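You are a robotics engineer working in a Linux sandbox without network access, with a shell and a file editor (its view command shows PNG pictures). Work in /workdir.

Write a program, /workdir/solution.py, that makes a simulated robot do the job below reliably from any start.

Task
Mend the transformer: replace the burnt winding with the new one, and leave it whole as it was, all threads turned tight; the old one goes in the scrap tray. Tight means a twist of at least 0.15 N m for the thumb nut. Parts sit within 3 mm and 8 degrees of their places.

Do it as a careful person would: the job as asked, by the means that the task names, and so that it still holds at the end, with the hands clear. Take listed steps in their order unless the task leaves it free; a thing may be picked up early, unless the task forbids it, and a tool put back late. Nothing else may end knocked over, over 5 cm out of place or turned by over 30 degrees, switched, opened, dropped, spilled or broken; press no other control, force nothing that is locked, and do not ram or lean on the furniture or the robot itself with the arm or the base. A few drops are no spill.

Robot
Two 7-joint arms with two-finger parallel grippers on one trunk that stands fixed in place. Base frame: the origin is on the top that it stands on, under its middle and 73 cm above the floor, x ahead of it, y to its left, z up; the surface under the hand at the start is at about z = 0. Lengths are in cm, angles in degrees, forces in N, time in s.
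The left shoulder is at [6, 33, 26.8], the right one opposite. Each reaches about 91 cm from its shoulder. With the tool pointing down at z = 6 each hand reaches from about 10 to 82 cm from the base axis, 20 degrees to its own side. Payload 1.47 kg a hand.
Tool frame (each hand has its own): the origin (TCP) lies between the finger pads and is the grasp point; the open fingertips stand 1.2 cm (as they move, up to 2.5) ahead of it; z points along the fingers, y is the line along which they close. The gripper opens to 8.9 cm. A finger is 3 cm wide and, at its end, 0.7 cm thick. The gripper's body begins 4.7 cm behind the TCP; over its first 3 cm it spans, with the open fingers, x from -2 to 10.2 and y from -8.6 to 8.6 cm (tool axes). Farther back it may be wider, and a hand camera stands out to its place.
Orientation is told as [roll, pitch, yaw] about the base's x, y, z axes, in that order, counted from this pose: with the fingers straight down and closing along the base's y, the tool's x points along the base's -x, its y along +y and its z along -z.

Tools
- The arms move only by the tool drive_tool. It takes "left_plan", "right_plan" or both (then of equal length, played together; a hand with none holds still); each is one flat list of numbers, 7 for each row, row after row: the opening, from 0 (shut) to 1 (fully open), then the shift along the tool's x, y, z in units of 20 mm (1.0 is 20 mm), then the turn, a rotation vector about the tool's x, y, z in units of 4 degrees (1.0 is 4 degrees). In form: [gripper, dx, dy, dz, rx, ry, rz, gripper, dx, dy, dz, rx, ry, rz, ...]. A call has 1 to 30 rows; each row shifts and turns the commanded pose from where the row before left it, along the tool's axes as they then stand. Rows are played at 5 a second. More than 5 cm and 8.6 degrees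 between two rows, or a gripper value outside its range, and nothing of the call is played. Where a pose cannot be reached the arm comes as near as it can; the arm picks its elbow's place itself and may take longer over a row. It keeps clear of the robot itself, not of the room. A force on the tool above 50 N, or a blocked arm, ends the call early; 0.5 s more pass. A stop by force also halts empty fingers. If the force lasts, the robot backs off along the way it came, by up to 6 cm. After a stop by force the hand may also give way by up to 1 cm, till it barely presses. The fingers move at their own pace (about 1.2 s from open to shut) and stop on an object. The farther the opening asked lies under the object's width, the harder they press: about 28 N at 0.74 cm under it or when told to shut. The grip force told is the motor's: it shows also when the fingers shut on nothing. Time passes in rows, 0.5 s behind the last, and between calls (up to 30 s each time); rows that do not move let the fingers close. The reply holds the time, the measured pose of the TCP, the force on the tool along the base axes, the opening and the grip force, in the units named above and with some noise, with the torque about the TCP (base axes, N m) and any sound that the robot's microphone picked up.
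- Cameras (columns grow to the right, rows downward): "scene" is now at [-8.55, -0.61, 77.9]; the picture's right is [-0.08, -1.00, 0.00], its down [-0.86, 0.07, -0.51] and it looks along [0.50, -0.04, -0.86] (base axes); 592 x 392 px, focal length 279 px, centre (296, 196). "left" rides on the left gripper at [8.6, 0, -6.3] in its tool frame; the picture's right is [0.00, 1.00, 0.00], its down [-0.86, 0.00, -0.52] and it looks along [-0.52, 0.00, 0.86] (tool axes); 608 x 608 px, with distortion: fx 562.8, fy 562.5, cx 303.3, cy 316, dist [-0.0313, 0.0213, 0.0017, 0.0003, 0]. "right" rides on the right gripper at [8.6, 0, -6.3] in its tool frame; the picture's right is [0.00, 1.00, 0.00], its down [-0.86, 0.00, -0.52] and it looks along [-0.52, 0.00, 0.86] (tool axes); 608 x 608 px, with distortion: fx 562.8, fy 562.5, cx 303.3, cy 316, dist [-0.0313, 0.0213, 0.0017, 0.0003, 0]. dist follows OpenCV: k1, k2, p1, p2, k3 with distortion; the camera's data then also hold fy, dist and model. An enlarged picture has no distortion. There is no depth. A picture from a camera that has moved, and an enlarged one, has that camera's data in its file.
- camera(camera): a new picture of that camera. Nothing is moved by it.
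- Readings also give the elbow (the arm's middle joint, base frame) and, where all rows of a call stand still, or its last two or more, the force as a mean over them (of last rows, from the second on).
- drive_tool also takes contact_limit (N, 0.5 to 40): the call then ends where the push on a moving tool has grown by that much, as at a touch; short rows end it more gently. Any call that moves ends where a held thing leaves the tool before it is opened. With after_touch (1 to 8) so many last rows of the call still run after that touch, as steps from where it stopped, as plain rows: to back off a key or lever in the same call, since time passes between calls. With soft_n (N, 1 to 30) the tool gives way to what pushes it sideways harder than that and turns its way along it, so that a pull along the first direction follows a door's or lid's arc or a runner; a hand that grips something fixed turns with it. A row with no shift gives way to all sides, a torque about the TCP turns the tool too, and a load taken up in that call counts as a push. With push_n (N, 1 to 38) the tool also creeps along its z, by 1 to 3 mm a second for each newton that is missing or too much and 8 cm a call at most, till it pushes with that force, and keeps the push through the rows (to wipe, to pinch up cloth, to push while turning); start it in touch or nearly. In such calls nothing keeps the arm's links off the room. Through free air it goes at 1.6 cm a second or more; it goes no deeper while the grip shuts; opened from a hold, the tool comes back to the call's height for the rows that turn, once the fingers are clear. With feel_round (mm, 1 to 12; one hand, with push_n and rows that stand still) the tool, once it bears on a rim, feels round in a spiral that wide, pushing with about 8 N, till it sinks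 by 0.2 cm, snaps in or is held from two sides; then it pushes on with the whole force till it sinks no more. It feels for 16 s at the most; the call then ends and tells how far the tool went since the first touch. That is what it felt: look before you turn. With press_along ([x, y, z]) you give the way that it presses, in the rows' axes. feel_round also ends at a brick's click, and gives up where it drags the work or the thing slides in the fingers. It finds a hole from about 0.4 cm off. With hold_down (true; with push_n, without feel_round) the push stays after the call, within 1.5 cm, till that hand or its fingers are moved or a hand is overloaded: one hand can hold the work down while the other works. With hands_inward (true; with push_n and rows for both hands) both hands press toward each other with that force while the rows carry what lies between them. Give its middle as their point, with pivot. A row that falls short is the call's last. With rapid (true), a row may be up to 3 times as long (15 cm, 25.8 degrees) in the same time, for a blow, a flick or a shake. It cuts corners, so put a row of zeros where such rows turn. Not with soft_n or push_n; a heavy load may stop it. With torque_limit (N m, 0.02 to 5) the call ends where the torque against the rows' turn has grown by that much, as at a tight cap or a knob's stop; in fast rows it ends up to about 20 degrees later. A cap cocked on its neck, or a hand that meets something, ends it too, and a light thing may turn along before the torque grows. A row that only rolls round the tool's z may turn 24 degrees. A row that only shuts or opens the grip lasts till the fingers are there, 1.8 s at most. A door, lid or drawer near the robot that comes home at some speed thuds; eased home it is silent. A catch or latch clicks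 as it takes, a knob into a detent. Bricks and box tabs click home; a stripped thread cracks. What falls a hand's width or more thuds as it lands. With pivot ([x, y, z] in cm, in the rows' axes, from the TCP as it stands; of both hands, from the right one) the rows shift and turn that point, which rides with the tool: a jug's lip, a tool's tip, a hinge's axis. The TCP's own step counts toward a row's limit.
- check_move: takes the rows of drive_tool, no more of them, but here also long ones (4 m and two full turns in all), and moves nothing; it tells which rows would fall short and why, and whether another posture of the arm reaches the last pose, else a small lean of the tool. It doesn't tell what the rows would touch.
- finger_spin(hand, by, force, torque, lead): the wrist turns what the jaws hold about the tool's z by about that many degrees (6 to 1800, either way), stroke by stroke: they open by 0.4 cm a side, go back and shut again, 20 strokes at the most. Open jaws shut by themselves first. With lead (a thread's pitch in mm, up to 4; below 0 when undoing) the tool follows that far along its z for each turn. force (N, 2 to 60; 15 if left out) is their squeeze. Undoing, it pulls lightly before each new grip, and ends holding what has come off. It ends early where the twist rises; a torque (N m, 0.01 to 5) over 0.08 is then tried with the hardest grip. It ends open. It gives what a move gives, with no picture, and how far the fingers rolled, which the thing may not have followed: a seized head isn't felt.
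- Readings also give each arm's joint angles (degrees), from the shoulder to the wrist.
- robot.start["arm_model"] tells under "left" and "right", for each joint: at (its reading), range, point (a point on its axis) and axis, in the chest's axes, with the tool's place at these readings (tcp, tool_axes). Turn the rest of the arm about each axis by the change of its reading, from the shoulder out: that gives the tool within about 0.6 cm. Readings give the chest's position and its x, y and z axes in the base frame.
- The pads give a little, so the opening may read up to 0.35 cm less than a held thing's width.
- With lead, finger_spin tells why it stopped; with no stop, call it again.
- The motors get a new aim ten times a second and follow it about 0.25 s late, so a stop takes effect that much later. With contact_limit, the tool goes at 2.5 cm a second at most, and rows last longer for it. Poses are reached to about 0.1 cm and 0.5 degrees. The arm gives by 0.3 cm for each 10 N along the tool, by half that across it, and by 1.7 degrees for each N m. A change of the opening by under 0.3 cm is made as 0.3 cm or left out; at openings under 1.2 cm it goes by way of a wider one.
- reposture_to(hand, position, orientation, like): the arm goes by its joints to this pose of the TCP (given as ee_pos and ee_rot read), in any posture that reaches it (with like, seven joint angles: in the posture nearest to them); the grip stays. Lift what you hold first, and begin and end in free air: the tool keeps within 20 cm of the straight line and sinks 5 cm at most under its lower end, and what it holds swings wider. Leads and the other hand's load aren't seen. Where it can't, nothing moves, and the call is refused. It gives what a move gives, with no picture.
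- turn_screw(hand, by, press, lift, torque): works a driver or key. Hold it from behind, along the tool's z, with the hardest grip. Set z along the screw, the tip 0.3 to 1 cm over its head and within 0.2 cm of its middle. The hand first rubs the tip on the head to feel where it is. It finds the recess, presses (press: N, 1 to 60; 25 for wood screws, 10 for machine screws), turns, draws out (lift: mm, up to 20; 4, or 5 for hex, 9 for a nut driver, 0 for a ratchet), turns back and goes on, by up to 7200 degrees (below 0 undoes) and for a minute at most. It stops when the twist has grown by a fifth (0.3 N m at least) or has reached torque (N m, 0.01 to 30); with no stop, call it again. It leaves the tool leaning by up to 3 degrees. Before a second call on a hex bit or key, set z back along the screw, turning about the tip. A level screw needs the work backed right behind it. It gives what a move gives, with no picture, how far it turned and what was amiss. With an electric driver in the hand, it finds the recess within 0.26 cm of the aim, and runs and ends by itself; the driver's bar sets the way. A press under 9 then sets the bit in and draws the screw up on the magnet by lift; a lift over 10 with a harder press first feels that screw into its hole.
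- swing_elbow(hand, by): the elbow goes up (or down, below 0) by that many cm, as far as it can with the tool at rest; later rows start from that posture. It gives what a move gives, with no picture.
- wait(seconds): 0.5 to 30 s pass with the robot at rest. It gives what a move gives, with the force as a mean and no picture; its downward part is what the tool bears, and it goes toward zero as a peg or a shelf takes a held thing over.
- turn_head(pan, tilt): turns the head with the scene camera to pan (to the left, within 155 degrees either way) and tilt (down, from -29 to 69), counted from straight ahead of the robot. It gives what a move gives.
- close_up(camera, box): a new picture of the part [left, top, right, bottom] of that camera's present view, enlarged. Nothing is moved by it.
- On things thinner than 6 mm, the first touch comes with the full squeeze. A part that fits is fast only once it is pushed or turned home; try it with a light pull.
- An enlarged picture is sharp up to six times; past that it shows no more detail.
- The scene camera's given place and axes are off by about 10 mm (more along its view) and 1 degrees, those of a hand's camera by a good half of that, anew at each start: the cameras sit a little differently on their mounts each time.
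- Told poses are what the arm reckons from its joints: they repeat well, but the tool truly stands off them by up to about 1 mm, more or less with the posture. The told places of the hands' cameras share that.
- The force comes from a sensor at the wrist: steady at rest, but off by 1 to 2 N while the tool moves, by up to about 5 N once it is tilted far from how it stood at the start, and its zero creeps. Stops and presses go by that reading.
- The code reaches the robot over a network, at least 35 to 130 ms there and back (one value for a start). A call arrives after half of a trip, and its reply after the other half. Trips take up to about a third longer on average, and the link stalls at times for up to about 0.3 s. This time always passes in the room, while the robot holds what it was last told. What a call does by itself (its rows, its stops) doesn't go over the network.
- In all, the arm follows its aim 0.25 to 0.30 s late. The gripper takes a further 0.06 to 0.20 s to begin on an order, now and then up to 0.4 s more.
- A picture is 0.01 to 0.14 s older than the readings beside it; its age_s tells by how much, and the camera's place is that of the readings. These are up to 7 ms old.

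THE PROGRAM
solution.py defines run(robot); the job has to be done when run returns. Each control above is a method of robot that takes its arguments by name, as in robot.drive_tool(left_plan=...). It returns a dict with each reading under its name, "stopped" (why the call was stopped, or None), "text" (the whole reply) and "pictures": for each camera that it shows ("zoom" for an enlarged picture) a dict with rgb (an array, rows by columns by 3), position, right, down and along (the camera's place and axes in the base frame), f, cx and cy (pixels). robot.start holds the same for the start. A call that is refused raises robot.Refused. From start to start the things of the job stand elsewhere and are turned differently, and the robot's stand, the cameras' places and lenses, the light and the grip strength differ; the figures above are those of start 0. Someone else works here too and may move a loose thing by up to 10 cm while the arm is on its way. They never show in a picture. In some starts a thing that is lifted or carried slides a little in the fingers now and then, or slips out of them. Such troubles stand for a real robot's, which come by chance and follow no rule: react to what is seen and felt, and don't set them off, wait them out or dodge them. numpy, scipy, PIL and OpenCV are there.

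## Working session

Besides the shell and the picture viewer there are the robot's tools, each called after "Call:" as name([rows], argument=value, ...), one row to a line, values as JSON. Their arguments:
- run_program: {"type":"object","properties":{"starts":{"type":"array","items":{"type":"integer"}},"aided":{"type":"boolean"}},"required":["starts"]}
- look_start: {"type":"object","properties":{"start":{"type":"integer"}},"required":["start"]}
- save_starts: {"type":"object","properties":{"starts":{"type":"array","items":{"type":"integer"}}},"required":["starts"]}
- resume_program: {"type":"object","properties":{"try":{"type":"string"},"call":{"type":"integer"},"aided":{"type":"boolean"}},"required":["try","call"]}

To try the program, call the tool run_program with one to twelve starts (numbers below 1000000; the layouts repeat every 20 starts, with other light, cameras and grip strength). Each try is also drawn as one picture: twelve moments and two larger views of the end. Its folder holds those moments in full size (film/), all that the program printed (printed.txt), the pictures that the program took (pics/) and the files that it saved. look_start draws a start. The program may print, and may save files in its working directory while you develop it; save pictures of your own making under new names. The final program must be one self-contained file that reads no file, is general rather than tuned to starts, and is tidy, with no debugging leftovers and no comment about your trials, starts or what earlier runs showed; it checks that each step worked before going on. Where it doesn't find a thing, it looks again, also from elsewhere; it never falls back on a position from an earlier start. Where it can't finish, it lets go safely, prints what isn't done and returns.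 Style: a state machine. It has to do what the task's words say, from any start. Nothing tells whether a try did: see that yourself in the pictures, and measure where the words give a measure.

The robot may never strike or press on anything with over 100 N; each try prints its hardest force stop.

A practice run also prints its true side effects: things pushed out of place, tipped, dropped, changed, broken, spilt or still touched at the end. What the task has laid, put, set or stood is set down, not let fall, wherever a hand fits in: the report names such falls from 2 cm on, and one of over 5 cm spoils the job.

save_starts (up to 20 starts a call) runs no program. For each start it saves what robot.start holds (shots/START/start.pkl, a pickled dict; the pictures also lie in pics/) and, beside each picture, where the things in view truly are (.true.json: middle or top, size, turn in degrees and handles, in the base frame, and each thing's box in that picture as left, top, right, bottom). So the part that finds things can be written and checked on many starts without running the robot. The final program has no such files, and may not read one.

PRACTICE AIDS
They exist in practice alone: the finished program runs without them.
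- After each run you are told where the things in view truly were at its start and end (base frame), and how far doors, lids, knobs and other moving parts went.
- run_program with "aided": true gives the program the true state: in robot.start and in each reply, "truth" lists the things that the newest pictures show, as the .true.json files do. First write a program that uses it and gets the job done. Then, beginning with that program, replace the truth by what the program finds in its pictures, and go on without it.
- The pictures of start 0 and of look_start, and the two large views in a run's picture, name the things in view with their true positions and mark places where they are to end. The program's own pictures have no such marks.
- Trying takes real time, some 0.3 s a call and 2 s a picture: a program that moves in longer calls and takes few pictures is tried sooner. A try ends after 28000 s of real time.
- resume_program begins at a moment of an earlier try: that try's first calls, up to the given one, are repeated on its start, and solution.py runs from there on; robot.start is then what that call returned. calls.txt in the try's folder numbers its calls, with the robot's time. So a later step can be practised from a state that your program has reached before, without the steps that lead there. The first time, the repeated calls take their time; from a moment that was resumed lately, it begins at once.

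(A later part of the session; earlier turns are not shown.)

```bash
cd /workdir; cat dev/src/f_moves.py
```

```text
# ---------------------------------------------------------------- ways to take and to put down

FINGER_PLAY, NARROW_PLAY = 1.3, 0.7
TILTS = (0, -10, -20, -29, 15, 30, 45, 60)
STEEPEST_CANT = 42.0
QUARTER_TURN = 300      # the cost of a part that is put down a quarter turn off upright


@dataclass
class Option:
    """A pose for the tool, what speaks against it, and the width of the part between the fingers."""
    cost: float
    pose: np.ndarray
    width: float
    play: float = FINGER_PLAY
    then: "Option" = None       # a grasp that has to follow

    @property
    def steps(self):
        return [self.then, self] if self.then else [self]

    @property
    def opening(self):
        return self.width + self.play


def strain(tilt, cant):
    return 9 * math.sqrt(abs(tilt) + 1) + 1.5 * abs(cant)


def upright_grasp(part, yaw):
    pinch = part.kind.pinches[0]
    return tool_pose(carry(part.pose, pinch.middle), yaw) @ shift(z=pinch.depth - fingertip(pinch.width))


def plain_grasps(part):
    return [Option(0.0, upright_grasp(part, heading(part.pose) + spin), part.kind.width)
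            for spin in range(0, 360, part.kind.period or 15)]


def all_grasps(part):
    """The ways to pinch a part, however it lies."""
    for pinch, sign in product(part.kind.pinches, (1, -1)):
        yaw, cant = yaw_and_cant(sign * part.pose[:3, :3] @ pinch.across)
        depths = [pinch.depth, *(depth for depth in (0.35, 0.22, 0.1) if depth < pinch.depth)]
        for tilt in TILTS if abs(cant) < STEEPEST_CANT else ():
            centred = tool_pose(carry(part.pose, pinch.middle), yaw, tilt, cant)
            for aside, depth in product((0, -0.7, 0.7, -1.25, 1.25), depths):
                pose = centred @ shift(aside, 0, depth - fingertip(pinch.width))
                cost = strain(tilt, cant) + 8 * abs(pinch.middle[0]) + 20 * abs(aside) + 10 * (pinch.depth / depth)
                if min(headroom(pose, pinch.width), headroom(pose, pinch.width + FINGER_PLAY)) > 0:
                    yield from (Option(cost, pose, pinch.width), Option(cost + 15, pose, pinch.width, NARROW_PLAY))


def placements(kind, in_hand, width, urge):
    """(cost, the tool's pose, the part's roll) for putting it on the origin; a quarter turn off upright costs urge."""
    back = inv(in_hand)
    hanging = tool_pose((0, 0, 0), 0)
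    yield 10 * urge + 500, raised(hanging, -Body(kind.shape, hanging @ in_hand).lowest()), 0
    for roll, unsettled, pose in kind.landings:
        tool = pose @ back
        _, tilt, cant = tool_angles(tool)
        if min(TILTS) - 3 < tilt < max(TILTS) + 3 and abs(cant) < STEEPEST_CANT:
            fall = max(0.0, -headroom(tool, width))
            if fall < 0.3:
                yield urge * kind.off_upright(roll) / 90 + strain(tilt, cant) + 3 * unsettled + 200 * fall, tool, roll


def held_pose(part, tool):
    """The part's pose in the tool's frame; a round one has its x along the line of the pinch."""
    in_hand = inv(tool) @ part.pose
    return in_hand if part.kind.period else squared(in_hand, ACROSS)


def sits_squarely(kind, in_hand, width):
    """Whether a part that is held so can go onto the frame."""
    return (abs(width - kind.width) < 0.1 and abs(carry(in_hand, kind.middle)[0]) < 1.2
            and slant(in_hand) < (8 if kind is NUT else 22))


def work_left(part, grasp, urge):
    """The cost of putting the part down from that grasp, and of having to take it anew."""
    in_hand = held_pose(part, grasp.pose)
    cost = min(cost for cost, _, _ in placements(part.kind, in_hand, grasp.width, urge))
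    return cost if sits_squarely(part.kind, in_hand, grasp.width) else cost + urge / 3


@lru_cache(None)
def righting_grasps(kind, roll):
    """The few best ways to take up a part that lies on the origin, turned over by roll."""
    part, best = Thing("part", kind, "loose", pose=kind.resting(roll)), {}
    grasps = [replace(grasp, cost=grasp.cost + work_left(part, grasp, QUARTER_TURN))
              for grasp in all_grasps(part) if grasp.play == FINGER_PLAY]
    least = min(grasp.cost for grasp in grasps)
    for grasp in sorted(grasps, key=lambda grasp: grasp.cost):
        if grasp.cost < least + QUARTER_TURN / 3:
            best.setdefault(tuple(np.round(tool_angles(grasp.pose)[1:])), replace(grasp, cost=grasp.cost - least))
    return list(best.values())[:4]


# ---------------------------------------------------------------- moving among the things

AMPLE_ROOM = 2.0
LEAST_ROOM = 0.2
LOOSE_TOP = 3.6
OVERRUN = 0.6
IN_FINGERS = (0.5, 0.03, 0.2, 0.5, 5.0, 0.5)


def clearance(shape, pose, obstacles):
    body = Body(shape, pose)
    corners = body.corners()
    near = obstacles[((obstacles > corners.min(0) - AMPLE_ROOM) & (obstacles < corners.max(0) + AMPLE_ROOM)).all(1)]
    return float(body.distance(near).min(initial=AMPLE_ROOM))


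def room_at(option, obstacles):
    """The room beside the gripper; what lies under the fingertips is no hindrance."""
    floor = Body(finger_shape(option.width), option.pose).lowest() - 0.05
    return clearance(gripper_shape(option.opening), option.pose, obstacles[obstacles[:, 2] > floor])


class Worker:
    """The working hand with its camera: it looks, finds its way and knows what it holds."""

    def __init__(self, robot, scene):
        self.robot, self.scene, self.hand = robot, scene, Hand(robot, "right", robot.start)
        self.held = self.in_hand = self.grasp = None
        self.trusts_grip = True
        self.tare = 0.0         # the upward force as last read in free air
        self.failed_grasps = []

    # finding a way

    def outline(self):
        """The gripper, with a box round what it holds."""
        if not self.held:
            return gripper_shape(self.hand.opening)
        corners = Body(self.held.shape, self.in_hand).corners()
        low, high = corners.min(0), corners.max(0)
        box = Prism(oblong(*(high - low)[:2], *(high + low)[:2] / 2), low[2] - 5, high[2])
        return [*gripper_shape(self.grasp.width), box]

    def path(self, goal):
        """Up, across and down to goal, no higher than need be."""
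        hand, shape, obstacles = self.hand, self.outline(), self.scene.obstacles(self.held)
        height = min(hand.aim[2, 3], goal[2, 3])
        while True:
            start, end = (raised(pose, max(0.0, height - pose[2, 3])) for pose in (hand.aim, goal))
            across = hand.route(start, end)
            if height >= HIGH or all(min(Body(shape, pose).lowest(), clearance(shape, pose, obstacles)) > 1.2
                                     for pose in across):
                return [*hand.straight(hand.aim, start), start, *across, end, *hand.straight(end, goal), goal]
            height = min(HIGH, height + 2)

    def can_go(self, above, pose, obstacles):
        """Whether the arm gets to the pose by way of the one above it."""
        shape = self.outline() if self.held else gripper_shape(self.hand.opening)
        heights = range(0, 24, 3) if slant(pose) > 8 else ()
        return (all(clearance(shape, raised(above, height), obstacles) > 0.3 for height in heights)
                and self.hand.reaches([*self.path(above), pose, raised(pose, -OVERRUN)]))

    def hardship(self, option, obstacles):
        """The cost of a pose that is cramped, awkward for the arm or like one that has failed."""
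        hand, pose = self.hand, option.pose
        wrist = hand.wrist_at(pose)
        if abs(wrist) > WRIST_RANGE or (room := room_at(option, obstacles)) < LEAST_ROOM:
            return math.inf
        radius = hand.radius(backed(pose, HAND_LENGTH)[:3, 3])
        cramped = max(0.0, NEAREST_REACH - radius, (radius - FARTHEST_REACH) / 2)
        swing = abs(wrist - hand.wrist_at(hand.aim)) + abs(wrist) * (1 + slant(pose) / 3)
        failures = sum(alike(pose, failed, 2.0, 20) for failed in self.failed_grasps)
        return 15 * (AMPLE_ROOM - room) + 60 * max(0.0, 0.6 - room) + 20 * cramped + swing / 60 + 80 * failures

    def best_of(self, options, part, above, sequel=lambda option: 0.0):
        """The cheapest option that has room and that the arm reaches; sequel gives the cost of what follows it."""
        obstacles, unreached = self.scene.obstacles(part), []

        def in_reach(pose):
            if any(alike(pose, other, 3 + len(unreached) / 6, 9 + len(unreached) / 3) for other in unreached):
                return False
            if not (reached := self.can_go(above(pose), pose, obstacles)):
                unreached.append(pose)
            return reached

        queue = sorted((option.cost, number, False, option) for number, option in enumerate(options))
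        while queue and queue[0][0] < math.inf and len(unreached) < 50:
            cost, number, judged, option = heapq.heappop(queue)
            if not judged:
                cost += sum(self.hardship(step, obstacles) for step in option.steps)
                heapq.heappush(queue, (cost + sequel(option) if cost < math.inf else cost, number, True, option))
            elif all(in_reach(step.pose) for step in option.steps):
                return option
        raise NoWay(f"no way to the place for the {part.name}")

    def safe_height(self, points):
        """The height at which fingers or a part are clear of all that is under these points."""
        scene = self.scene
        over_frame = scene.frame.pose is not None and scene.over_frame(points, -0.5).any()
        return 1.0 + (STUD_TOP + 0.4 if over_frame else LOOSE_TOP)

    # moving

    def move(self, poses, **limits):
        arrived = self.hand.play(poses, **limits)
        self.check_hold()
        if not arrived:
            raise Setback("the hand met something")

    def travel(self, goal):
        self.move(self.path(goal))

    def nudge(self, goal):
        self.move([*self.hand.straight(self.hand.aim, goal), goal])
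        self.tare = self.hand.read("wrist_force")[2]

    def creep(self, goal, limit=6):
        self.move(self.hand.straight(self.hand.aim, goal, 0.5), contact_limit=limit)

    def touch_down(self, goal, limit):
        """Lower the held part to goal, and on until it bears; tells how high above goal that was."""
        hand = self.hand
        poses = hand.straight(hand.aim, raised(goal, 0.8), 0.5) if hand.aim[2, 3] > goal[2, 3] + 1.3 else [hand.aim]
        hand.play(poses + hand.straight(poses[-1], raised(goal, -OVERRUN), 0.25), contact_limit=limit, free=False)
        self.check_hold()
        return hand.pose[2, 3] - goal[2, 3]

    def withdraw(self):
        """Away until the fingers and their load are clear of what is under them."""
        hand = self.hand
        if not self.held and slant(hand.aim) > 8 and hand.aim[2, 3] < 15:
            hand.line(backed(hand.aim, 6.0), stride=1.5)
        corners = Body(self.outline(), hand.aim).corners()
        lowest = corners[:, 2].min()
        height = self.safe_height(np.vstack([corners[corners[:, 2] < lowest + 3], hand.aim[:3, 3]]))
        hand.rise(max(0.5, height - lowest), stride=1.5, rest=1)
        self.check_hold()

    # looking

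    def look(self):
        picture = self.robot.camera(camera="right")["pictures"]["right"]
        view = View(picture, self.hand.pose, self.hand.width, self.scene.mount)
        if self.scene.calibrated:
            self.scene.carve(view)
        if self.held:
            self.held.pose = view.tool @ self.in_hand
        return view

    def look_round(self, point):
        """Views of the point from high up on all sides, the side that takes the least turning first."""
        hand = self.hand
        point = hand.within_radii(self.scene.off_the_walls(point) + (HIGH - 2) * UP, 24, 62)
        if not self.held:
            hand.opening = FULL_OPENING
        for wrist in (-125, -45, 45, 125)[::1 if hand.wrist_at(hand.aim) < 0 else -1]:
            pose = tool_pose(point, hand.wrist(point, wrist), 8) @ shift(x=3.0)
            if abs(hand.wrist_at(pose)) <= WRIST_RANGE and hand.reaches(self.path(pose)):
                self.travel(pose)
                yield self.look()

    def sight(self, thing, view):
        """Put the thing's pose right from the view; one that is not where it was is lost."""
        scene = self.scene
        carrier = scene.frame if thing.place == "frame" else thing
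        if not scene.confirm(carrier, [view]):
            carrier.place = "lost"
            scene.mirages.append(carrier.pose)
            raise Setback(f"the {carrier.name} is not where it was")
        if thing is carrier:
            return True
        pose, merit = fit(thing.shape, scene.seat(thing), [view], scene.bodies(thing), ON_SEAT)
        thing.pose = pose if merit > SEEN else scene.seat(thing)
        return merit > SEEN

    # holding

    def approach(self, part, options, sequel=lambda option: 0.0):
        """Bring the open fingers round the part by the best of the options."""
        height = self.safe_height(part.body.corners()) - part.body.lowest()

        def above(pose):
            return backed(pose, min(12.0, max(2.0, height) / -pose[2, 2]))

        self.grasp = grasp = self.best_of(options, part, above, sequel)
        self.hand.opening = grasp.opening
        self.travel(above(grasp.pose))
        for _ in range(3):
            before = part.pose
            self.sight(part, self.look())
            swing = heading(part.pose @ inv(before)) if part.kind.period or lean(before) % 180 > 30 else 0.0
            middle = carry(before, part.kind.middle)
            grasp.pose = shift(*part.middle - middle) @ turned(grasp.pose, swing, middle)
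            self.nudge(above(grasp.pose))
            if gap(part.pose, before) < 0.5:
                break
        self.failed_grasps.append(grasp.pose)
        self.creep(grasp.pose)

    def shut_on(self, part):
        self.hand.grip(0.0)
        if abs(self.hand.width - self.grasp.width) > 0.45:
            raise Setback(f"the fingers did not get the {part.name}")

    def take(self, part, in_hand):
        self.held, self.in_hand, part.place = part, in_hand, "hand"
        self.trusts_grip, self.failed_grasps = True, []

    def check_hold(self):
        """Feel whether the part is still between the fingers."""
        hand, part = self.hand, self.held
        if not part or (abs(hand.width - self.grasp.width) < 0.5 and hand.read("grip_force") > 8):
            return
        hand.pause(1.5)
        if hand.width < 0.5:
            self.held, part.place, part.pose = None, "lost", hand.pose
            raise Setback(f"the {part.name} slipped out")
        if abs(hand.width - self.grasp.width) > 0.5:
            self.grasp.width, self.trusts_grip = hand.width, False
            raise Setback(f"the {part.name} has turned in the fingers")

    def check_grip(self, view):
        """See how the held part sits in the fingers; tells whether it was seen there."""
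        part, others = self.held, self.scene.bodies(self.held)
        starts = [part.pose, NUT.flipped(part.pose)] if part.kind is NUT else [part.pose]
        fits = [find_near(part.shape, [start], 0.5, [view], others, IN_FINGERS, view.tool) for start in starts]
        if max(merit for _, merit in fits) < 0.7:
            slid = [view.tool @ shift(z=depth + 2) @ turn(y=pitch) @ shift(z=-2) @ self.in_hand
                    for depth in (0, -0.6, 0.6, 1.2) for pitch in range(-40, 41, 8)]
            fits.append(find_near(part.shape, slid, 2.0, [view], others, IN_FINGERS, view.tool))
        pose, merit = max(fits, key=lambda pair: evidence(Body(part.shape, pair[0]), [view], others))
        if merit > SEEN:
            part.pose = pose
            self.in_hand = held_pose(part, view.tool)
        return merit > SEEN

    def holds_squarely(self):
        return self.trusts_grip and sits_squarely(self.held.kind, self.in_hand, self.grasp.width)

    def release(self, place):
        part, self.held = self.held, None
        part.place, part.pose = place, self.hand.pose @ self.in_hand
        self.hand.grip(self.grasp.opening)
```

```bash
cd /workdir; cat dev/src/g_job.py
```

```text
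# ---------------------------------------------------------------- the job

TIGHT = 0.3
SURVEY = [((26, -16, HIGH), -90, 12), ((24, 14, HIGH), -90, 12), ((32, 12, HIGH), 180, 8),
          ((34, -16, HIGH), 180, 8), ((22, -3, HIGH), -10, 5)]
PARKING = [(15, 62, HIGH + 2), (20, 78, HIGH + 2)]
PATIENCE = 24


class State(Enum):
    STOW = auto()
    SURVEY = auto()
    CALIBRATE = auto()
    CHOOSE = auto()
    SEARCH = auto()
    UNSCREW = auto()
    PICK = auto()
    SET_DOWN = auto()
    INSERT = auto()
    SCREW_DOWN = auto()
    INSPECT = auto()
    RECOVER = auto()
    GIVE_UP = auto()
    FINISH = auto()
    DONE = auto()


class Job:
    """The state machine. Each state is the method of its name, which returns the next state."""

    def __init__(self, robot):
        self.robot, self.scene = robot, Scene()
        self.worker = Worker(robot, self.scene)
        self.hand = self.worker.hand
        self.step = self.thing = self.trouble = None
        self.views = []
        self.stowed = self.scrapped = self.inspected = False
        self.effort, self.setbacks = Counter(), Counter()

    def run(self):
        state = State.STOW
        while state is not State.DONE:
            self.step = step = state, self.thing, self.scrapped
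            self.effort[step] += state not in (State.CHOOSE, State.RECOVER)
            if self.effort[step] + 2 * self.setbacks[step] > PATIENCE:
                state = State.GIVE_UP
            try:
                state = getattr(self, state.name.lower())()
            except (Setback, self.robot.Refused) as trouble:
                print(f"{state.name.lower()}: {trouble}")
                self.trouble = trouble
                self.setbacks[step] += 1
                state = {State.GIVE_UP: State.FINISH, State.FINISH: State.DONE}.get(state, State.RECOVER)

    @property
    def retries(self):
        """How often the present step has gone wrong."""
        return self.setbacks[self.step]

    # getting ready

    def stow(self):
        """Put the left arm out of the way and give the right one a posture to work from."""
        idle = Hand(self.robot, "left", self.hand.reading)
        idle.draw_in()
        self.hand.draw_in()
        for point in PARKING:
            idle.reposture(tool_pose(point, -110), swivel=75)
        self.hand.reposture(tool_pose(*SURVEY[0]))
        self.stowed = True
        return State.CHOOSE

    def go_home(self):
        """Back to the posture from which the arm reaches the most."""
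        self.hand.draw_in()
        self.hand.reposture(tool_pose(*SURVEY[0]))

    def survey_views(self, attempt):
        """Views of the whole bench, from other places with each attempt."""
        aside = turn(z=140 * attempt)[:3, 0] * min(attempt, 1) * 7
        for point, yaw, tilt in SURVEY:
            pose = tool_pose(point + aside, yaw, tilt)
            if self.hand.reaches(self.worker.path(pose)):
                self.worker.travel(pose)
                yield self.worker.look()

    def survey(self):
        scene = self.scene
        self.views = list(self.survey_views(self.setbacks.total()))
        scene.mount.bench = commonest_tint(self.views)
        found = scene.candidates(scene.frame, self.views)
        if not found or found[0][1] < SEEN:
            raise Setback("the transformer is not to be seen")
        scene.frame.pose = found[0][0]
        return State.CALIBRATE

    def calibrate(self):
        scene, worker, hand = self.scene, self.worker, self.hand
        middle = (*scene.frame.pose[:2, 3], TALLEST - 4)
        for wrist in (-130, -45, 45, 130)[::1 if hand.wrist_at(hand.aim) < 0 else -1]:
            pose = tool_pose(middle, hand.wrist(middle, wrist)) @ shift(x=-1)
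            poses = [*hand.route(hand.aim, pose), pose]
            if hand.reaches(poses):
                worker.move(poses)
                self.views.append(worker.look())
        scene.calibrate(self.views)
        for view in self.views:
            scene.carve(view)
        scene.explain(scene.frame)
        return State.CHOOSE

    # deciding

    def next_part(self):
        """The part whose turn it is: off from the top down to the burnt winding, then on again."""
        scene = self.scene
        if scene.burnt.place == "frame":
            return [part for part in scene.parts if part.place == "frame"][-1]
        if scene.burnt.place != "tray":
            return scene.burnt
        return next((part for part in scene.parts[1:]
                     if part.place != "frame" or (part.kind is NUT and not part.tight)), None)

    def choose(self):
        scene, worker = self.scene, self.worker
        if not scene.calibrated:
            return State.SURVEY if self.stowed else State.STOW
        lost = [thing for thing in (scene.frame, scene.tray, *scene.parts) if thing.place == "lost"]
        if lost:
            self.thing = lost[0]
            return State.SEARCH
        self.views, due = [], self.next_part()
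        if worker.held:
            self.thing = worker.held
            ready = worker.held is due and due is not scene.burnt and worker.holds_squarely()
            return State.INSERT if ready else State.SET_DOWN
        fallen = [part for part in scene.parts if part.place == "loose" and not part.stands]
        self.thing = part = fallen[0] if fallen else due
        if not part:
            return State.INSPECT
        if part.kind is NUT and part.place == "frame":
            return State.UNSCREW if scene.burnt.place == "frame" else State.SCREW_DOWN
        return State.PICK

    # finding

    def wide_views(self, thing):
        """Batches of views that cover ever more of the bench."""
        yield self.views
        yield list(self.survey_views(self.retries))
        centre = (self.scene.frame if thing.pose is None else thing).pose[:3, 3]
        for bearing in (-90, 90, 0, 180):
            point = centre + 24 * turn(z=bearing + 45 * self.retries)[:3, 0]
            yield list(islice(self.worker.look_round(point), 3))

    def look_over(self, point):
        """Views of the point from all round, which also tell whether the frame was nudged."""
        scene, views = self.scene, list(self.worker.look_round(point))
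        showing = [view for view in views if view.shows(scene.frame.middle[None], [])[0]]
        if scene.frame.place == "loose" and len(showing) > 1:
            scene.confirm(scene.frame, showing, 2.0)
        return views

    def sightings(self, thing):
        """(pose, rating) for each place at which a look from all round shows the thing."""
        scene, visited = self.scene, []
        leads = [] if thing.pose is None else [thing.pose]
        for views in self.wide_views(thing):
            leads += [pose for pose, _ in scene.candidates(thing, views)] if views else []
            for _ in range(3):
                leads = [lead for lead in leads if all(gap(level(lead), there) > 5 for there in visited)]
                if not leads:
                    break
                visited.append(level(leads[0]))
                found = scene.candidates(thing, self.look_over(leads[0][:3, 3]))
                if found and gap(level(found[0][0]), visited[-1]) <= 8:
                    yield found[0]
                leads = [pose for pose, merit in found if merit > SEEN] + leads
            leads = []

    def search(self):
        scene, thing = self.scene, self.thing
        found = []
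        for pose, merit in self.sightings(thing):
            if merit > SEEN:
                found.append((merit - 0.07 * sum(gap(pose, mirage) < 2 for mirage in scene.mirages), pose))
            if found and found[-1][0] > FOUND:
                break
        if not found:
            raise NoWay(f"the {thing.name} is not to be seen")
        thing.pose, thing.place = max(found, key=lambda pair: pair[0])[1], "loose"
        scene.explain(thing)
        if thing.seat and thing.kind is not NUT and scene.on_seat(thing):
            thing.place = "frame"
        elif thing is scene.burnt and self.scrapped and scene.in_tray(thing):
            thing.place = "tray"
        return State.CHOOSE

    # the nuts

    def onto_nut(self, nut, wrist):
        """The option for the fingers round a nut on its stud, at that wrist angle."""
        nut.pose[2, 3] = self.scene.seat(nut)[2, 3]
        return Option(0.0, upright_grasp(nut, self.hand.wrist(nut.pose[:3, 3], wrist)), NUT.width)

    def wrist_span(self, nut):
        """The widest range of the wrist over which the hand can turn on the nut; less after setbacks."""
        obstacles, spans = self.scene.obstacles(nut), [[]]
        nut.pose = self.scene.seat(nut)
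        for wrist in range(-135, 136, 15):
            option = self.onto_nut(nut, wrist)
            if room_at(option, obstacles) > 1.0 and self.hand.reaches(self.worker.path(option.pose)):
                spans[-1].append(wrist)
            else:
                spans.append([])
        widest = max(spans, key=len)
        if len(widest) < 5:
            raise NoWay(f"no room to turn the {nut.name}")
        margin = min(self.retries, (len(widest) - 5) // 2, 2)
        return widest[margin], widest[-1 - margin]

    def stroke(self, nut, angle, **limits):
        """Turn the gripped nut, downward by positive angles; tells whether it went the whole way.

        The hand gives a little and so circles round the nut's true axis, which is noted for the next hold.
        """
        hand, start = self.hand, self.hand.pose
        whole = hand.roll(angle, free=False, **limits)
        rolled = hand.wrist_at(hand.pose) - hand.wrist_at(start)
        nut.thread -= PITCH * rolled / 360
        if abs(rolled) > 50:
            swing = turn(z=-rolled)[:2, :2]
            axis = np.linalg.solve(np.eye(2) - swing, hand.pose[:2, 3] - swing @ start[:2, 3])
            nut.pose[:2, 3] += 0.7 * (axis - nut.pose[:2, 3])
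        return whole

    def take_new_hold(self, nut, wrist):
        hand = self.hand
        hand.grip(NUT.width + FINGER_PLAY)
        hand.roll(wrist - hand.wrist_at(hand.aim))
        self.worker.nudge(self.onto_nut(nut, wrist).pose)

    def comes_off(self):
        """Pull lightly on the gripped nut, a little higher each time."""
        for _ in range(4):
            self.hand.rise(0.2, rest=2, free=False)
            if self.hand.read("wrist_force")[2] < self.worker.tare - 3.0:
                return False
        return True

    def spin(self, by, torque):
        hand = self.hand
        hand.reading = self.robot.finger_spin(hand=hand.side, by=by, force=45, torque=torque,
                                              lead=math.copysign(10 * PITCH, by))
        hand.aim, hand.opening = hand.pose, hand.width
        return hand.reading["stopped"] or ""

    def unscrew(self):
        worker, nut = self.worker, self.thing
        low, high = self.wrist_span(nut)
        worker.approach(nut, [self.onto_nut(nut, high)])
        if nut.thread < PITCH:
            self.spin(-45, 0.8)
            nut.thread += PITCH * 45 / 360
        while nut.thread < 2 * THREAD:
            self.take_new_hold(nut, high)
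            worker.shut_on(nut)
            in_hand = held_pose(nut, self.onto_nut(nut, high).pose)
            self.stroke(nut, low - high)
            if nut.thread > THREAD - 1.5 * PITCH and self.comes_off():
                worker.take(nut, in_hand)
                nut.thread = THREAD
                worker.withdraw()
                return State.CHOOSE
        nut.thread = 0.0
        raise Setback(f"the {nut.name} does not come off")

    def start_thread(self, nut, last_wrist):
        """Turn the held nut onto its stud, pressing lightly, and try it with a pull."""
        hand, axis = self.hand, (self.hand.aim @ self.worker.in_hand)[:3, 3]
        sweep = last_wrist - hand.wrist_at(hand.aim)
        start = raised(hand.pose, -0.12)
        hand.play([raised(turned(start, -angle, axis), -PITCH * angle / 360)
                   for angle in np.linspace(0, sweep, 2 + int(sweep / 8))], free=False)
        if self.comes_off():
            raise Setback(f"the {nut.name} did not take the thread")
        nut.thread -= PITCH * sweep / 360

    def tighten(self, nut, wrist):
        """Turn the nut with a hard grip; tells whether the twist rose to well over what counts as tight."""
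        self.take_new_hold(nut, wrist)
        tight = "torque asked" in self.spin(60, TIGHT)
        nut.thread = max(0.0, nut.thread - (0 if tight else PITCH * 60 / 360))
        return tight

    def screw_down(self):
        worker, nut = self.worker, self.thing
        low, high = self.wrist_span(nut)
        worker.approach(nut, [self.onto_nut(nut, low)])
        for _ in range(round(2 * 360 * THREAD / PITCH / (high - low))):
            worker.shut_on(nut)
            running = self.stroke(nut, high - low, torque_limit=0.06) and nut.thread > 0
            nut.thread = max(nut.thread, 0.0)
            if not running and all(self.tighten(nut, low) for _ in range(2)):
                nut.thread, nut.tight = 0.0, True
                worker.withdraw()
                return State.CHOOSE
            self.take_new_hold(nut, low)
        raise Setback(f"the {nut.name} does not get tight")

    # taking and placing

    def urge(self, part):
        """How much it matters that the part is put down upright."""
        return 20 if part is self.scene.burnt else QUARTER_TURN

    def ease_out(self, part, goal):
        """Draw the gripped part out of its place; one that is caught there is let go again."""
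        worker, hand = self.worker, self.hand
        start = hand.aim
        free = hand.play(hand.straight(start, goal, 0.4), contact_limit=7)
        worker.check_hold()
        if not free:
            hand.line(start, stride=0.5, contact_limit=6)
            worker.release("lost")
            worker.failed_grasps.append(start)
            if part.kind is NUT and gap(part.pose, self.scene.seat(part)) < 0.6:
                part.place = "frame"
            raise Setback(f"the {part.name} is caught")

    def pick(self):
        worker, hand, part = self.worker, self.hand, self.thing
        seated = part.place == "frame"
        if seated:
            part.pose = self.scene.seat(part)
        elif not part.stands:
            self.go_home()
        worker.approach(part, plain_grasps(part) if seated else all_grasps(part),
                        lambda grasp: work_left(part, grasp, self.urge(part)))
        worker.shut_on(part)
        worker.take(part, held_pose(part, worker.grasp.pose))
        if seated:
            self.ease_out(part, raised(hand.aim, part.kind.rim + 0.5))
        elif not part.stands:
            backward = (slant(hand.aim) > 35) != self.retries % 2
            self.ease_out(part, backed(hand.aim, 5.0) if backward else raised(hand.aim, 4.0))
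        worker.withdraw()
        return State.CHOOSE

    def tray_places(self):
        return [(2 * math.hypot(x, y), self.scene.tray.pose @ shift(x, y, TRAY.shape[0].high))
                for x in (-1.5, 0, 1.5) for y in (-3, 0, 3)]

    def bench_places(self, part, wanted_room, best_radius):
        """(cost, pose) on the free bench near the frame, best ahead of the robot and within easy reach."""
        scene, cells = self.scene, self.scene.cells[::2, ::2].reshape(-1, 3)
        taken = cKDTree(scene.obstacles(part)[:, :2])
        radii = np.linalg.norm(cells[:, :2] - self.hand.shoulder[:2], axis=1)
        awkward = np.max([best_radius - radii, radii - FARTHEST_REACH, 2 * wanted_room - cells[:, 0]], 0, initial=0)
        tried = sum(np.linalg.norm(cells - stop, axis=1) < 7 for stop in part.stops)
        costs = np.linalg.norm(cells - scene.frame.pose[:3, 3], axis=1) + 3 * awkward + 20 * tried
        places = []
        for yaw in (0, 90) if part.kind.period else (0,):
            pose = turn(z=heading(scene.frame.pose) + yaw)
            outline = along_outline(part.shape[0].outline, 2.0)[0] @ pose[:2, :2].T
            room = taken.query(cells[:, None, :2] + outline)[0].min(1)
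            totals = costs + 8 * np.maximum(wanted_room - room, 0) + yaw / 30
            places += [(totals[k], shift(*cells[k]) @ pose) for k in np.flatnonzero(room > 2)]
        return sorted(places, key=lambda place: place[0])

    def set_down_options(self, part):
        """A part that will need turning up goes where the hand can then take it from the side."""
        kind, width, scrap = part.kind, self.worker.grasp.width, part is self.scene.burnt
        near = self.tray_places() if scrap else self.bench_places(part, 5.0, 26)[:80]
        roomy = near if scrap else self.bench_places(part, 10.0, 44)[:600:5]
        for cost, tool, roll in placements(kind, self.worker.in_hand, width, self.urge(part)):
            plain = not kind.off_upright(roll) and slant(tool) < 25
            follow = righting_grasps(kind, roll) if kind.off_upright(roll) and not scrap and self.retries < 2 else []
            spins = [turn(z=spin) for spin in range(0, 360, plain * kind.period or 15)]
            for (distance, place), spin in product(near if plain else roomy, spins):
                option = Option(cost + distance, place @ spin @ tool, width)
                if not follow:
                    yield option
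                for grasp in follow:
                    then = replace(grasp, pose=place @ spin @ grasp.pose)
                    if abs(self.hand.wrist_at(then.pose)) < 50:
                        yield replace(option, cost=option.cost + grasp.cost, then=then)

    def set_down(self):
        scene, worker, part = self.scene, self.worker, self.worker.held
        scrap = part is scene.burnt
        hover = STUD_TOP + 1.0 if scrap else LOOSE_TOP + 1.0
        goal = worker.best_of(self.set_down_options(part), part, lambda pose: raised(pose, hover)).pose
        planned = worker.in_hand
        worker.travel(raised(goal, hover))
        view = worker.look()
        seen = worker.check_grip(view)
        if not alike(planned, worker.in_hand, 1.0, 10):
            return State.CHOOSE
        goal = goal @ planned @ inv(worker.in_hand)
        if scrap:
            before = scene.tray.pose
            worker.sight(scene.tray, view)
            goal = shift(*(scene.tray.pose - before)[:2, 3]) @ goal
        worker.nudge(raised(goal, hover))
        if worker.touch_down(goal, 3) > 0.8 and seen and self.retries < 3:
            under = scene.cells_under(Body(part.shape, goal @ worker.in_hand).corners(), 1.0)
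            scene.heights[under] = 0.0 if scrap else LOOSE_TOP
            raise Setback(f"the {part.name} does not reach the bench")
        worker.release("tray" if scrap else "loose")
        part.pose = settled(part.kind, part.pose)
        part.stops.append(part.middle)
        self.scrapped |= scrap
        if not scrap and not (seen and part.stands):
            part.place = "lost"
        worker.withdraw()
        return State.CHOOSE

    def line_up(self, part, goal):
        """Bring the held part just over its seat by eye; gives the tool's pose for the part at home."""
        scene, worker = self.scene, self.worker
        spin = turn(z=heading(inv(scene.seat(part)) @ goal @ worker.in_hand))
        hover, low = self.hand.aim[2, 3] - goal[2, 3], part.kind.rim + 0.7
        for _ in range(6):
            view = worker.look()
            worker.sight(scene.frame, view)
            worker.trusts_grip = worker.check_grip(view)
            if not worker.holds_squarely():
                raise Setback(f"the {part.name} does not sit well in the fingers")
            before, goal = goal, scene.seat(part) @ spin @ inv(worker.in_hand)
            worker.nudge(raised(goal, hover))
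            if gap(before, goal) < 0.3:
                if hover < low + 0.8:
                    break
                worker.creep(raised(goal, hover := low))
        return goal

    def insert(self):
        scene, worker, hand, part = self.scene, self.worker, self.hand, self.worker.held
        seat = scene.seat(part)
        hover = worker.safe_height(seat[:3, 3]) - seat[2, 3]
        options = [Option(0.0, seat @ turn(z=spin) @ inv(worker.in_hand), part.kind.width)
                   for spin in range(0, 360, part.kind.period or 15)]
        first, last = self.wrist_span(part) if part.kind is NUT else (0, 0)
        for option in options if part.kind is NUT else ():
            option.cost = abs(hand.wrist_at(option.pose) - first - 5)
        goal = worker.best_of(options, part, lambda pose: raised(pose, hover)).pose
        worker.travel(raised(goal, hover))
        goal = self.line_up(part, goal)
        worker.trusts_grip = self.retries % 2 == 0
        if worker.touch_down(goal, 5) > 0.25:
            hand.play([hand.aim] * 2, push_n=8, feel_round=4)
            worker.check_hold()
        if not -0.45 < hand.pose[2, 3] - goal[2, 3] <= 0.25:
            raise Setback(f"the {part.name} does not come to rest on its seat")
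        if part.kind is NUT:
            self.start_thread(part, last)
        worker.release("frame")
        worker.withdraw()
        if part.kind is not NUT and not worker.sight(part, worker.look()):
            part.place = "lost"
        return State.CHOOSE

    # ending

    def inspect(self):
        """Look the finished work over: the scrap in the tray, and the nuts down on the bar."""
        scene, worker = self.scene, self.worker
        for view in islice(worker.look_round(scene.tray.pose[:3, 3]), 1):
            worker.sight(scene.tray, view)
            worker.sight(scene.burnt, view)
        if not scene.in_tray(scene.burnt):
            scene.burnt.place = "lost"
            raise Setback("the burnt winding is not in the tray")
        views = list(worker.look_round(scene.frame.pose[:3, 3]))
        scene.frame.pose, merit = scene.examine(scene.frame, scene.frame.pose, views)
        if merit < SEEN:
            scene.frame.place = "lost"
            raise Setback("the transformer is not where it was")
        for nut in scene.parts[-2:]:
            nut.pose, merit = fit(NUT.shape, scene.seat(nut), views, scene.bodies(nut), (0.1, 0.1, 1, 1, 1, 1))
            height = nut.pose[2, 3] - scene.seat(nut)[2, 3]
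            if merit > SEEN and height > 0.35:
                self.thing, nut.tight, nut.thread = nut, False, min(height, THREAD)
                return State.UNSCREW
        self.inspected = True
        return State.FINISH

    def recover(self):
        """Let go of what is stuck, get clear, and where there was no way, look for one."""
        scene, worker, hand, thing = self.scene, self.worker, self.hand, self.thing
        if not worker.held and hand.opening == 0:
            hand.grip(min(FULL_OPENING, max(hand.width, 2.0) + FINGER_PLAY))
        try:
            worker.withdraw()
        except NoWay as trouble:
            self.trouble = trouble
        if thing is scene.burnt and thing.place == "loose" and scene.in_tray(thing):
            thing.place, self.scrapped = "tray", True
        elif isinstance(self.trouble, NoWay) and self.stowed:
            self.go_home()
            if thing and scene.calibrated:
                list(worker.look_round((thing if thing.place == "loose" else scene.frame).pose[:3, 3]))
        return State.CHOOSE

    def give_up(self):
        """Put down what is held: in a good place if there is one, else gently where it is."""
        worker, hand = self.worker, self.hand
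        try:
            if worker.held:
                self.set_down()
        finally:
            if worker.held:
                hand.rise(-hand.aim[2, 3], stride=0.5, contact_limit=3)
                worker.release("lost")
        return State.FINISH

    def finish(self):
        scene = self.scene
        if not self.inspected:
            undone = ["the burnt winding is not in the tray"] * (scene.burnt.place != "tray")
            undone += [f"the {part.name} is not on the frame" for part in scene.parts[1:] if part.place != "frame"]
            undone += [f"the {nut.name} is not known to be tight" for nut in scene.parts[-2:] if not nut.tight]
            print("Not done:", "; ".join(undone) or "the work could not be looked over")
            self.hand.grip(min(FULL_OPENING, self.hand.width + FINGER_PLAY))
            self.worker.withdraw()
            self.hand.draw_in()
        return State.DONE


def run(robot):
    Job(robot).run()
```

```bash
cd /workdir; cat dev/vt.py dev/pl.py dev/spy.py dev/hooks.py dev/dropper.py dev/build.sh dev/ev.sh /tmp/p.py /tmp/h.py
```

```text
# dev: vision test helpers
import sys,glob,pickle,os,time
exec(''.join(open(f).read() for f in sorted(glob.glob('/workdir/dev/src/[abce]*.py'))))
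from PIL import Image,ImageDraw
def load(f,mount):
    d=pickle.load(open(f,'rb')); v=View(d['pic'],d['pose'],d['width'],mount); v.d=d; v.name=f; pic=d['pic']; v.u8=cv2.undistort(np.asarray(pic['rgb']),v.lens,np.asarray(pic.get('dist',[0.0]*5))); return v
def truth(v,name,k=0):
    c=[t for t in v.d['truth'] if t['name']==name]
    if len(c)>k:
        t=c[k]; return shift(*t['centre'])@turn(z=t['yaw'])@shift(z=-t['size'][2]/2)
SEATS={'burnt winding':(2.2,0,3.4),'collar':(2.2,0,5.9),'core':(0,0,5.0),'bar':(0,0,8.6),'nut':(6,0,9.6),'nut2':(-6,0,9.6),'new winding':(2.2,0,3.4)}
KINDS={'burnt winding':BURNT_WINDING,'collar':COLLAR,'core':CORE,'bar':BAR,'nut':NUT,'nut2':NUT,'new winding':NEW_WINDING}
def whole(names=('burnt winding','collar','core','bar','nut','nut2')):
    return FRAME.shape+[p.moved(np.array(SEATS[n]),0.5) for n in names for p in KINDS[n].shape]
def draw(v,traces,scale=2,box=None,col=True):
    im=cv2.resize(((v.u8/255)**0.8*255).astype(np.uint8),None,fx=scale,fy=scale,interpolation=cv2.INTER_CUBIC)
    for t in traces:
        if not len(t): continue
        px,_=t.pixels(); off,m=t.search(1.5)
        for p,mm in zip(px,m/t.weights):
            cv2.circle(im,tuple(np.round(((p+0.5)*scale-0.5)*16).astype(int).tolist()),20,(0,255,0) if mm>0.4 else (255,0,255),-1,cv2.LINE_AA,4)
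    if box is not None: im=im[int(box[1]*scale):int(box[3]*scale),int(box[0]*scale):int(box[2]*scale)]
    return im
def show(ims,cols,out='/tmp/z.png'):
    h=max(i.shape[0] for i in ims); w=max(i.shape[1] for i in ims); rows=(len(ims)+cols-1)//cols
    W=np.zeros((rows*h,cols*w,3),np.uint8)
    for k,i in enumerate(ims): W[(k//cols)*h:(k//cols)*h+i.shape[0],(k%cols)*w:(k%cols)*w+i.shape[1]]=i
    Image.fromarray(W).save(out)
np.set_printoptions(precision=3,suppress=True,linewidth=160)
def scene_for(f,after=False):
    """Scene as the program knew it before the state in which picture f was taken, and the view."""
    d=pickle.load(open(f,'rb')); ss=sorted(glob.glob(os.path.dirname(f)+'/s*.pkl'))
    s=[x for x in ss if int(os.path.basename(x)[1:5])<d['call']][-1]; st=pickle.load(open(s,'rb'))
    S=Scene(); S.mount.pose,S.mount.bench=st['mount']; S.heights=st['heights'].astype(float); S.st=st; S.calibrated=st['things'][0][1]!='lost'
    v=load(f,S.mount)
    for t,(n,place,pose,thread,tight) in zip((S.frame,S.tray,*S.parts),st['things']):
        t.place,t.pose,t.thread,t.tight=place.replace('bench','loose'),pose,thread,tight
        if place=='hand': t.pose=v.tool@st['in_hand']
        if place=='frame' and S.frame.pose is not None: t.pose=S.seat(t)
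    return S,v
def render(v,b,others):
    px=v.project(b.corners()); lo,hi=np.maximum(px.min(0),0),np.minimum(px.max(0),607)
    if (hi<=lo).any(): return None
    g=np.mgrid[lo[0]:hi[0]:30j,lo[1]:hi[1]:30j].reshape(2,-1).T
    back=inv(b.pose); eye=carry(back,v.camera[:3,3]); rays=v.rays(g)@back[:3,:3].T
    a=np.array([p.hit(eye,rays,-0.15) for p in b.shape]); o=np.array([p.hit(eye,rays,0.1) for p in b.shape])
    k=a.argmin(0); ok=np.isfinite(a.min(0))&(o.argmin(0)==k)
    pts=carry(b.pose,eye+rays[ok]*a.min(0)[ok,None]); s=v.shows(pts,others,0.15)
    return g[ok][s],k[ok][s]
# dev: offline planner set-up from a state file
import sys,glob,pickle,os,time
exec(''.join(open(f).read() for f in sorted(glob.glob('/workdir/dev/src/*.py'))))
np.set_printoptions(precision=2,suppress=True,linewidth=160)
class Fake:
    class Refused(Exception): pass
    start={'right_ee_pos':[26,-16,36],'right_ee_rot':[0,0,-90],'right_grip_width':8.9}
    def check_move(s,**k): return {'text':'every row is in reach'}
def job_for(f):
    st=pickle.load(open(f,'rb')); J=Job(Fake()); S=J.scene
    S.mount.pose,S.mount.bench=st['mount']; S.heights=st['heights'].astype(float); S.calibrated=True
    J.hand.aim,J.hand.opening=st['aim'],st['opening']
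    for t,(n,place,pose,thread,tight) in zip((S.frame,S.tray,*S.parts),st['things']):
        t.place,t.pose,t.thread,t.tight=place,pose,thread,tight
        if place=='hand': t.pose=st['aim']@st['in_hand']; J.worker.held=t; J.worker.in_hand=st['in_hand']; J.worker.grasp=Option(0,st['aim'],t.kind.width)
    return J
# ---- dev only: logs every call and stores pictures with the truth
import pickle, time
_log = open('log.txt', 'w')
def log(*a): print(*a, file=_log, flush=True)
class Spy:
    def __init__(s, robot):
        s.robot, s.start, s.Refused = robot, robot.start, robot.Refused
        s.n = 0; s.k = 0; s.tag = ''; s.truth = robot.start.get('truth'); s.last = robot.start
    def __getattr__(s, name):
        f = getattr(s.robot, name)
        def call(**kw):
            s.n += 1
            try: r = f(**kw)
            except s.Refused as e:
                log(s.n, name, 'REFUSED', e); raise
            h = 'left' if 'left_plan' in kw or 'left' in (kw.get('hand'), kw.get('camera')) else 'right'
            keys = ('clock', 'left_', 'right_', 'chest', 'head pan', 'right joints', 'left joints', 'taken')
            ex = ' | '.join(l for l in r['text'].split('\n') if not l.startswith(keys))
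            opts = {k: (len(v) // 7 if k.endswith('plan') else v) for k, v in kw.items()}
            if h + '_ee_pos' in r:
                s.last = r
                st = f"t={r['clock']} p={r[h+'_ee_pos']} r={r[h+'_ee_rot']} F={r[h+'_wrist_force']} M={r[h+'_moment']} w={r[h+'_grip_width']} g={r[h+'_grip_force']} J={[round(j) for j in r[h+'_joint angles']]}".replace(', ', ',')
            else: st = ''
            if name in ('camera', 'close_up'):
                s.k += 1; s.truth = r.get('truth')
                pic = list(r['pictures'].values())[0]
                q = s.last
                pose = shift(*q[h+'_ee_pos']) @ turn(*q[h+'_ee_rot']) @ turn(y=180)
                pickle.dump(dict(pic=pic, pose=pose, width=q[h+'_grip_width'], truth=s.truth, tag=s.tag, call=s.n), open(f'v{s.k:03d}_{s.tag}.pkl', 'wb'))
                log(s.n, name, f'v{s.k:03d}_{s.tag}')
            else: log(s.n, name.replace('drive_tool', 'D'), str(opts).replace("'", '').replace('_plan', ''), st, ex[:400])
            return r
        return call
# ---- dev only: logs states and fits beside the truth
TRUE={'transformer':'transformer frame','scrap tray':'scrap tray','burnt winding':'burnt winding','new winding':'new winding','collar':'red insulating collar','upper core':'upper ferrite core','clamp bar':'clamp bar','first thumb nut':'thumb nut','second thumb nut':'thumb nut'}
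def _f(a): return '['+','.join('%.2f'%v for v in a)+']'
def _cmp(name,kind,pose):
    c=Body(kind.shape,np.eye(4)).corners(); mid=carry(pose,(c.min(0)+c.max(0))/2)
    out=f"{name} mid={_f(mid)} yaw={heading(pose):.1f} lean={lean(pose):.1f}"
    T=[t for t in (_spy.truth or []) if t['name']==TRUE[name]]
    if T:
        t=min(T,key=lambda t:np.linalg.norm(mid-t['centre'])); out+=f" TRUE {t['centre']} yaw={t['yaw']} tilt={t['tilt']} err={_f(mid-t['centre'])}"
    return out
_fit=fit; _merits=[]
def fit(*a,**k):
    r=_fit(*a,**k); _merits.append(round(r[1],2)); return r
def _wrap(cls,name,after):
    f=getattr(cls,name)
    def g(self,*a,**k):
        _merits.clear(); t0=time.process_time(); r=f(self,*a,**k); after(self,r,time.process_time()-t0,*a); return r
    setattr(cls,name,g)
_wrap(Scene,'confirm',lambda s,r,t,thing,*a: log('   # confirm',r,_merits,_cmp(thing.name,thing.kind,thing.pose)))
_wrap(Scene,'candidates',lambda s,r,t,thing,*a: log('   # candidates',thing.name,'%.1fs'%t,sorted(_merits)[::-1][:6],[_cmp(thing.name,thing.kind,p) for p,_ in r[:1]]))
_wrap(Scene,'calibrate',lambda s,r,t,*a: log('   # mount',_f(step_of(s.mount.pose)),_merits,_cmp('transformer',FRAME,s.frame.pose)))
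_wrap(Worker,'sight',lambda s,r,t,thing,*a: thing.place=='frame' and log('   # seated',_merits,_cmp(thing.name,thing.kind,thing.pose)))
_wrap(Worker,'check_grip',lambda s,r,t,*a: log('   # grip',r,_merits,'in_hand',_f(s.in_hand[:3,3]),'tilt',_f(np.degrees(np.arcsin(s.in_hand[:2,2]))),_cmp(s.held.name,s.held.kind,s.held.pose)))
_wrap(Worker,'touch_down',lambda s,r,t,*a: log('   # touch %s above %.2f'%(s.held.name,r)))
_wrap(Worker,'best_of',lambda s,r,t,o,part,*a: log('   # best %.1fs'%t,_f(r.pose[:3,3]),_f(tool_angles(r.pose)),'w %.2f play %.1f cost %.0f wrist %.0f room %.2f'%(r.width,r.play,r.cost,s.hand.wrist_at(r.pose),room_at(r,s.scene.obstacles(part)))))
_wrap(Job,'wrist_span',lambda s,r,t,*a: log('   # span',r))
def _state(name):
    f=getattr(Job,name)
    def g(self):
        _spy.tag=name; log(f"== {name} {self.thing.name if self.thing else ''} call={_spy.n} real={time.time()-_t0:.0f}")
        if name not in ('choose',):
            try: pickle.dump(dict(things=[(t.name,t.place,t.pose,t.thread,t.tight) for t in (self.scene.frame,self.scene.tray,*self.scene.parts)],mount=(self.scene.mount.pose,self.scene.mount.bench),heights=self.scene.heights.astype(np.float16),in_hand=self.worker.in_hand,aim=self.hand.aim,opening=self.hand.opening),open(f's{_spy.n:04d}_{name}.pkl','wb'))
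            except Exception as e: log(e)
        try: return f(self)
        except Setback as e: log('!! setback',e); raise
    setattr(Job,name,g)
for _s in State:
    if _s not in (State.DONE,State.CHOOSE): _state(_s.name.lower())
_t0=time.time()
def run(robot):
    global _spy
    import resource
    _spy=Spy(robot); job=Job(_spy); job.run(); log('end real %.0f cpu %.0f mem %d'%(time.time()-_t0,time.process_time(),resource.getrusage(0).ru_maxrss/1e3))
# ---- dev only: lets held parts fall at random moments of a carry
import random
DROP=dict(rows=(6,24),chance=0.55,most=1,total=5,names=None)
_drops=Counter(); _count=[None]; _rng=random.Random()
_take=Worker.take
def take(self,part,*a):
    _take(self,part,*a); _count[0]=None
    key=(part.name,self.scene.burnt.place=='tray')
    if _drops[key]<DROP['most'] and sum(_drops.values())<DROP['total'] and _rng.random()<DROP['chance'] and (not DROP['names'] or part.name in DROP['names']):
        _count[0]=[_rng.randint(*DROP['rows']),self,key]
Worker.take=take
_getattr=Spy.__getattr__
def _ga(s,name):
    f=_getattr(s,name)
    if name!='drive_tool': return f
    def call(**kw):
        c=_count[0]
        if not c or not c[1].held or 'right_plan' not in kw or kw['right_plan'][0]>0 or 'push_n' in kw: return f(**kw)
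        rows=np.array(kw['right_plan']).reshape(-1,7)
        if c[0]>=len(rows): c[0]-=len(rows); return f(**kw)
        k=c[0]; _count[0]=None; _drops[c[2]]+=1
        rows=rows[:k+3]; rows[k:,0]=min(1,(c[1].hand.width+1.0)/8.9)
        log('@@ drop',c[2])
        f(**{**kw,'right_plan':rows.ravel().tolist()})
        f(right_plan=[rows[-1,0],0,0,0,0,0,0]*2)
        r=dict(f(right_plan=[0.0]*7)); r['stopped']='the held thing left the tool'; r['text']+='\nthe commanded pose is now the measured one'
        return r
    return call
Spy.__getattr__=_ga
#!/bin/bash
cd /workdir
cat dev/src/*.py > solution.py
if [ "$1" = dev ]; then (echo; cat dev/spy.py dev/hooks.py $2) >> solution.py; fi
python3 -c "import ast;ast.parse(open('solution.py').read())" && python3 -c "import solution" && wc -l solution.py; rm -rf __pycache__
#!/bin/bash
# ev.sh RUNDIR BEFORE AFTER [N]: log lines round the first N setbacks
grep -v 'check_move' $1/log.txt | grep -B${2:-6} -A${3:-6} -m${4:-1} '^!!' | sed -E 's/ J=\[[^]]*\]//; s/ M=\[[^]]*\]//' | cut -c1-${5:-330}
import re
def sub(f,a,b,n=1):
    p='/workdir/dev/src/'+f; s=open(p).read(); assert s.count(a)>=1,(f,a); assert n!=1 or s.count(a)==1,(f,a,s.count(a)); open(p,'w').write(s.replace(a,b))
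exec(open('/workdir/dev/vt.py').read())
ims=[]
for f in sys.argv[1:]:
    st=pickle.load(open(f,'rb')); H=st['heights'].astype(float)
    im=cv2.applyColorMap((np.clip(H/28,0,1)**0.5*255).astype(np.uint8)[::-1,::-1].copy(),cv2.COLORMAP_VIRIDIS)[...,::-1]
    im=cv2.resize(im,None,fx=5,fy=5,interpolation=cv2.INTER_NEAREST).copy()
    P=lambda x,y:(int((54.5-y)*5),int((74.5-x)*5))
    for x in range(-20,75,10): cv2.putText(im,str(x),P(x,54),0,0.35,(255,0,0))
    for y in range(-70,55,10): cv2.putText(im,str(y),P(-24,y),0,0.35,(255,0,0))
    for n,place,pose,*_ in st['things']:
        if pose is not None and place in('loose','tray'): cv2.circle(im,P(*pose[:2,3]),5,(255,255,255),1)
    ims.append(im)
show(ims,2)
```

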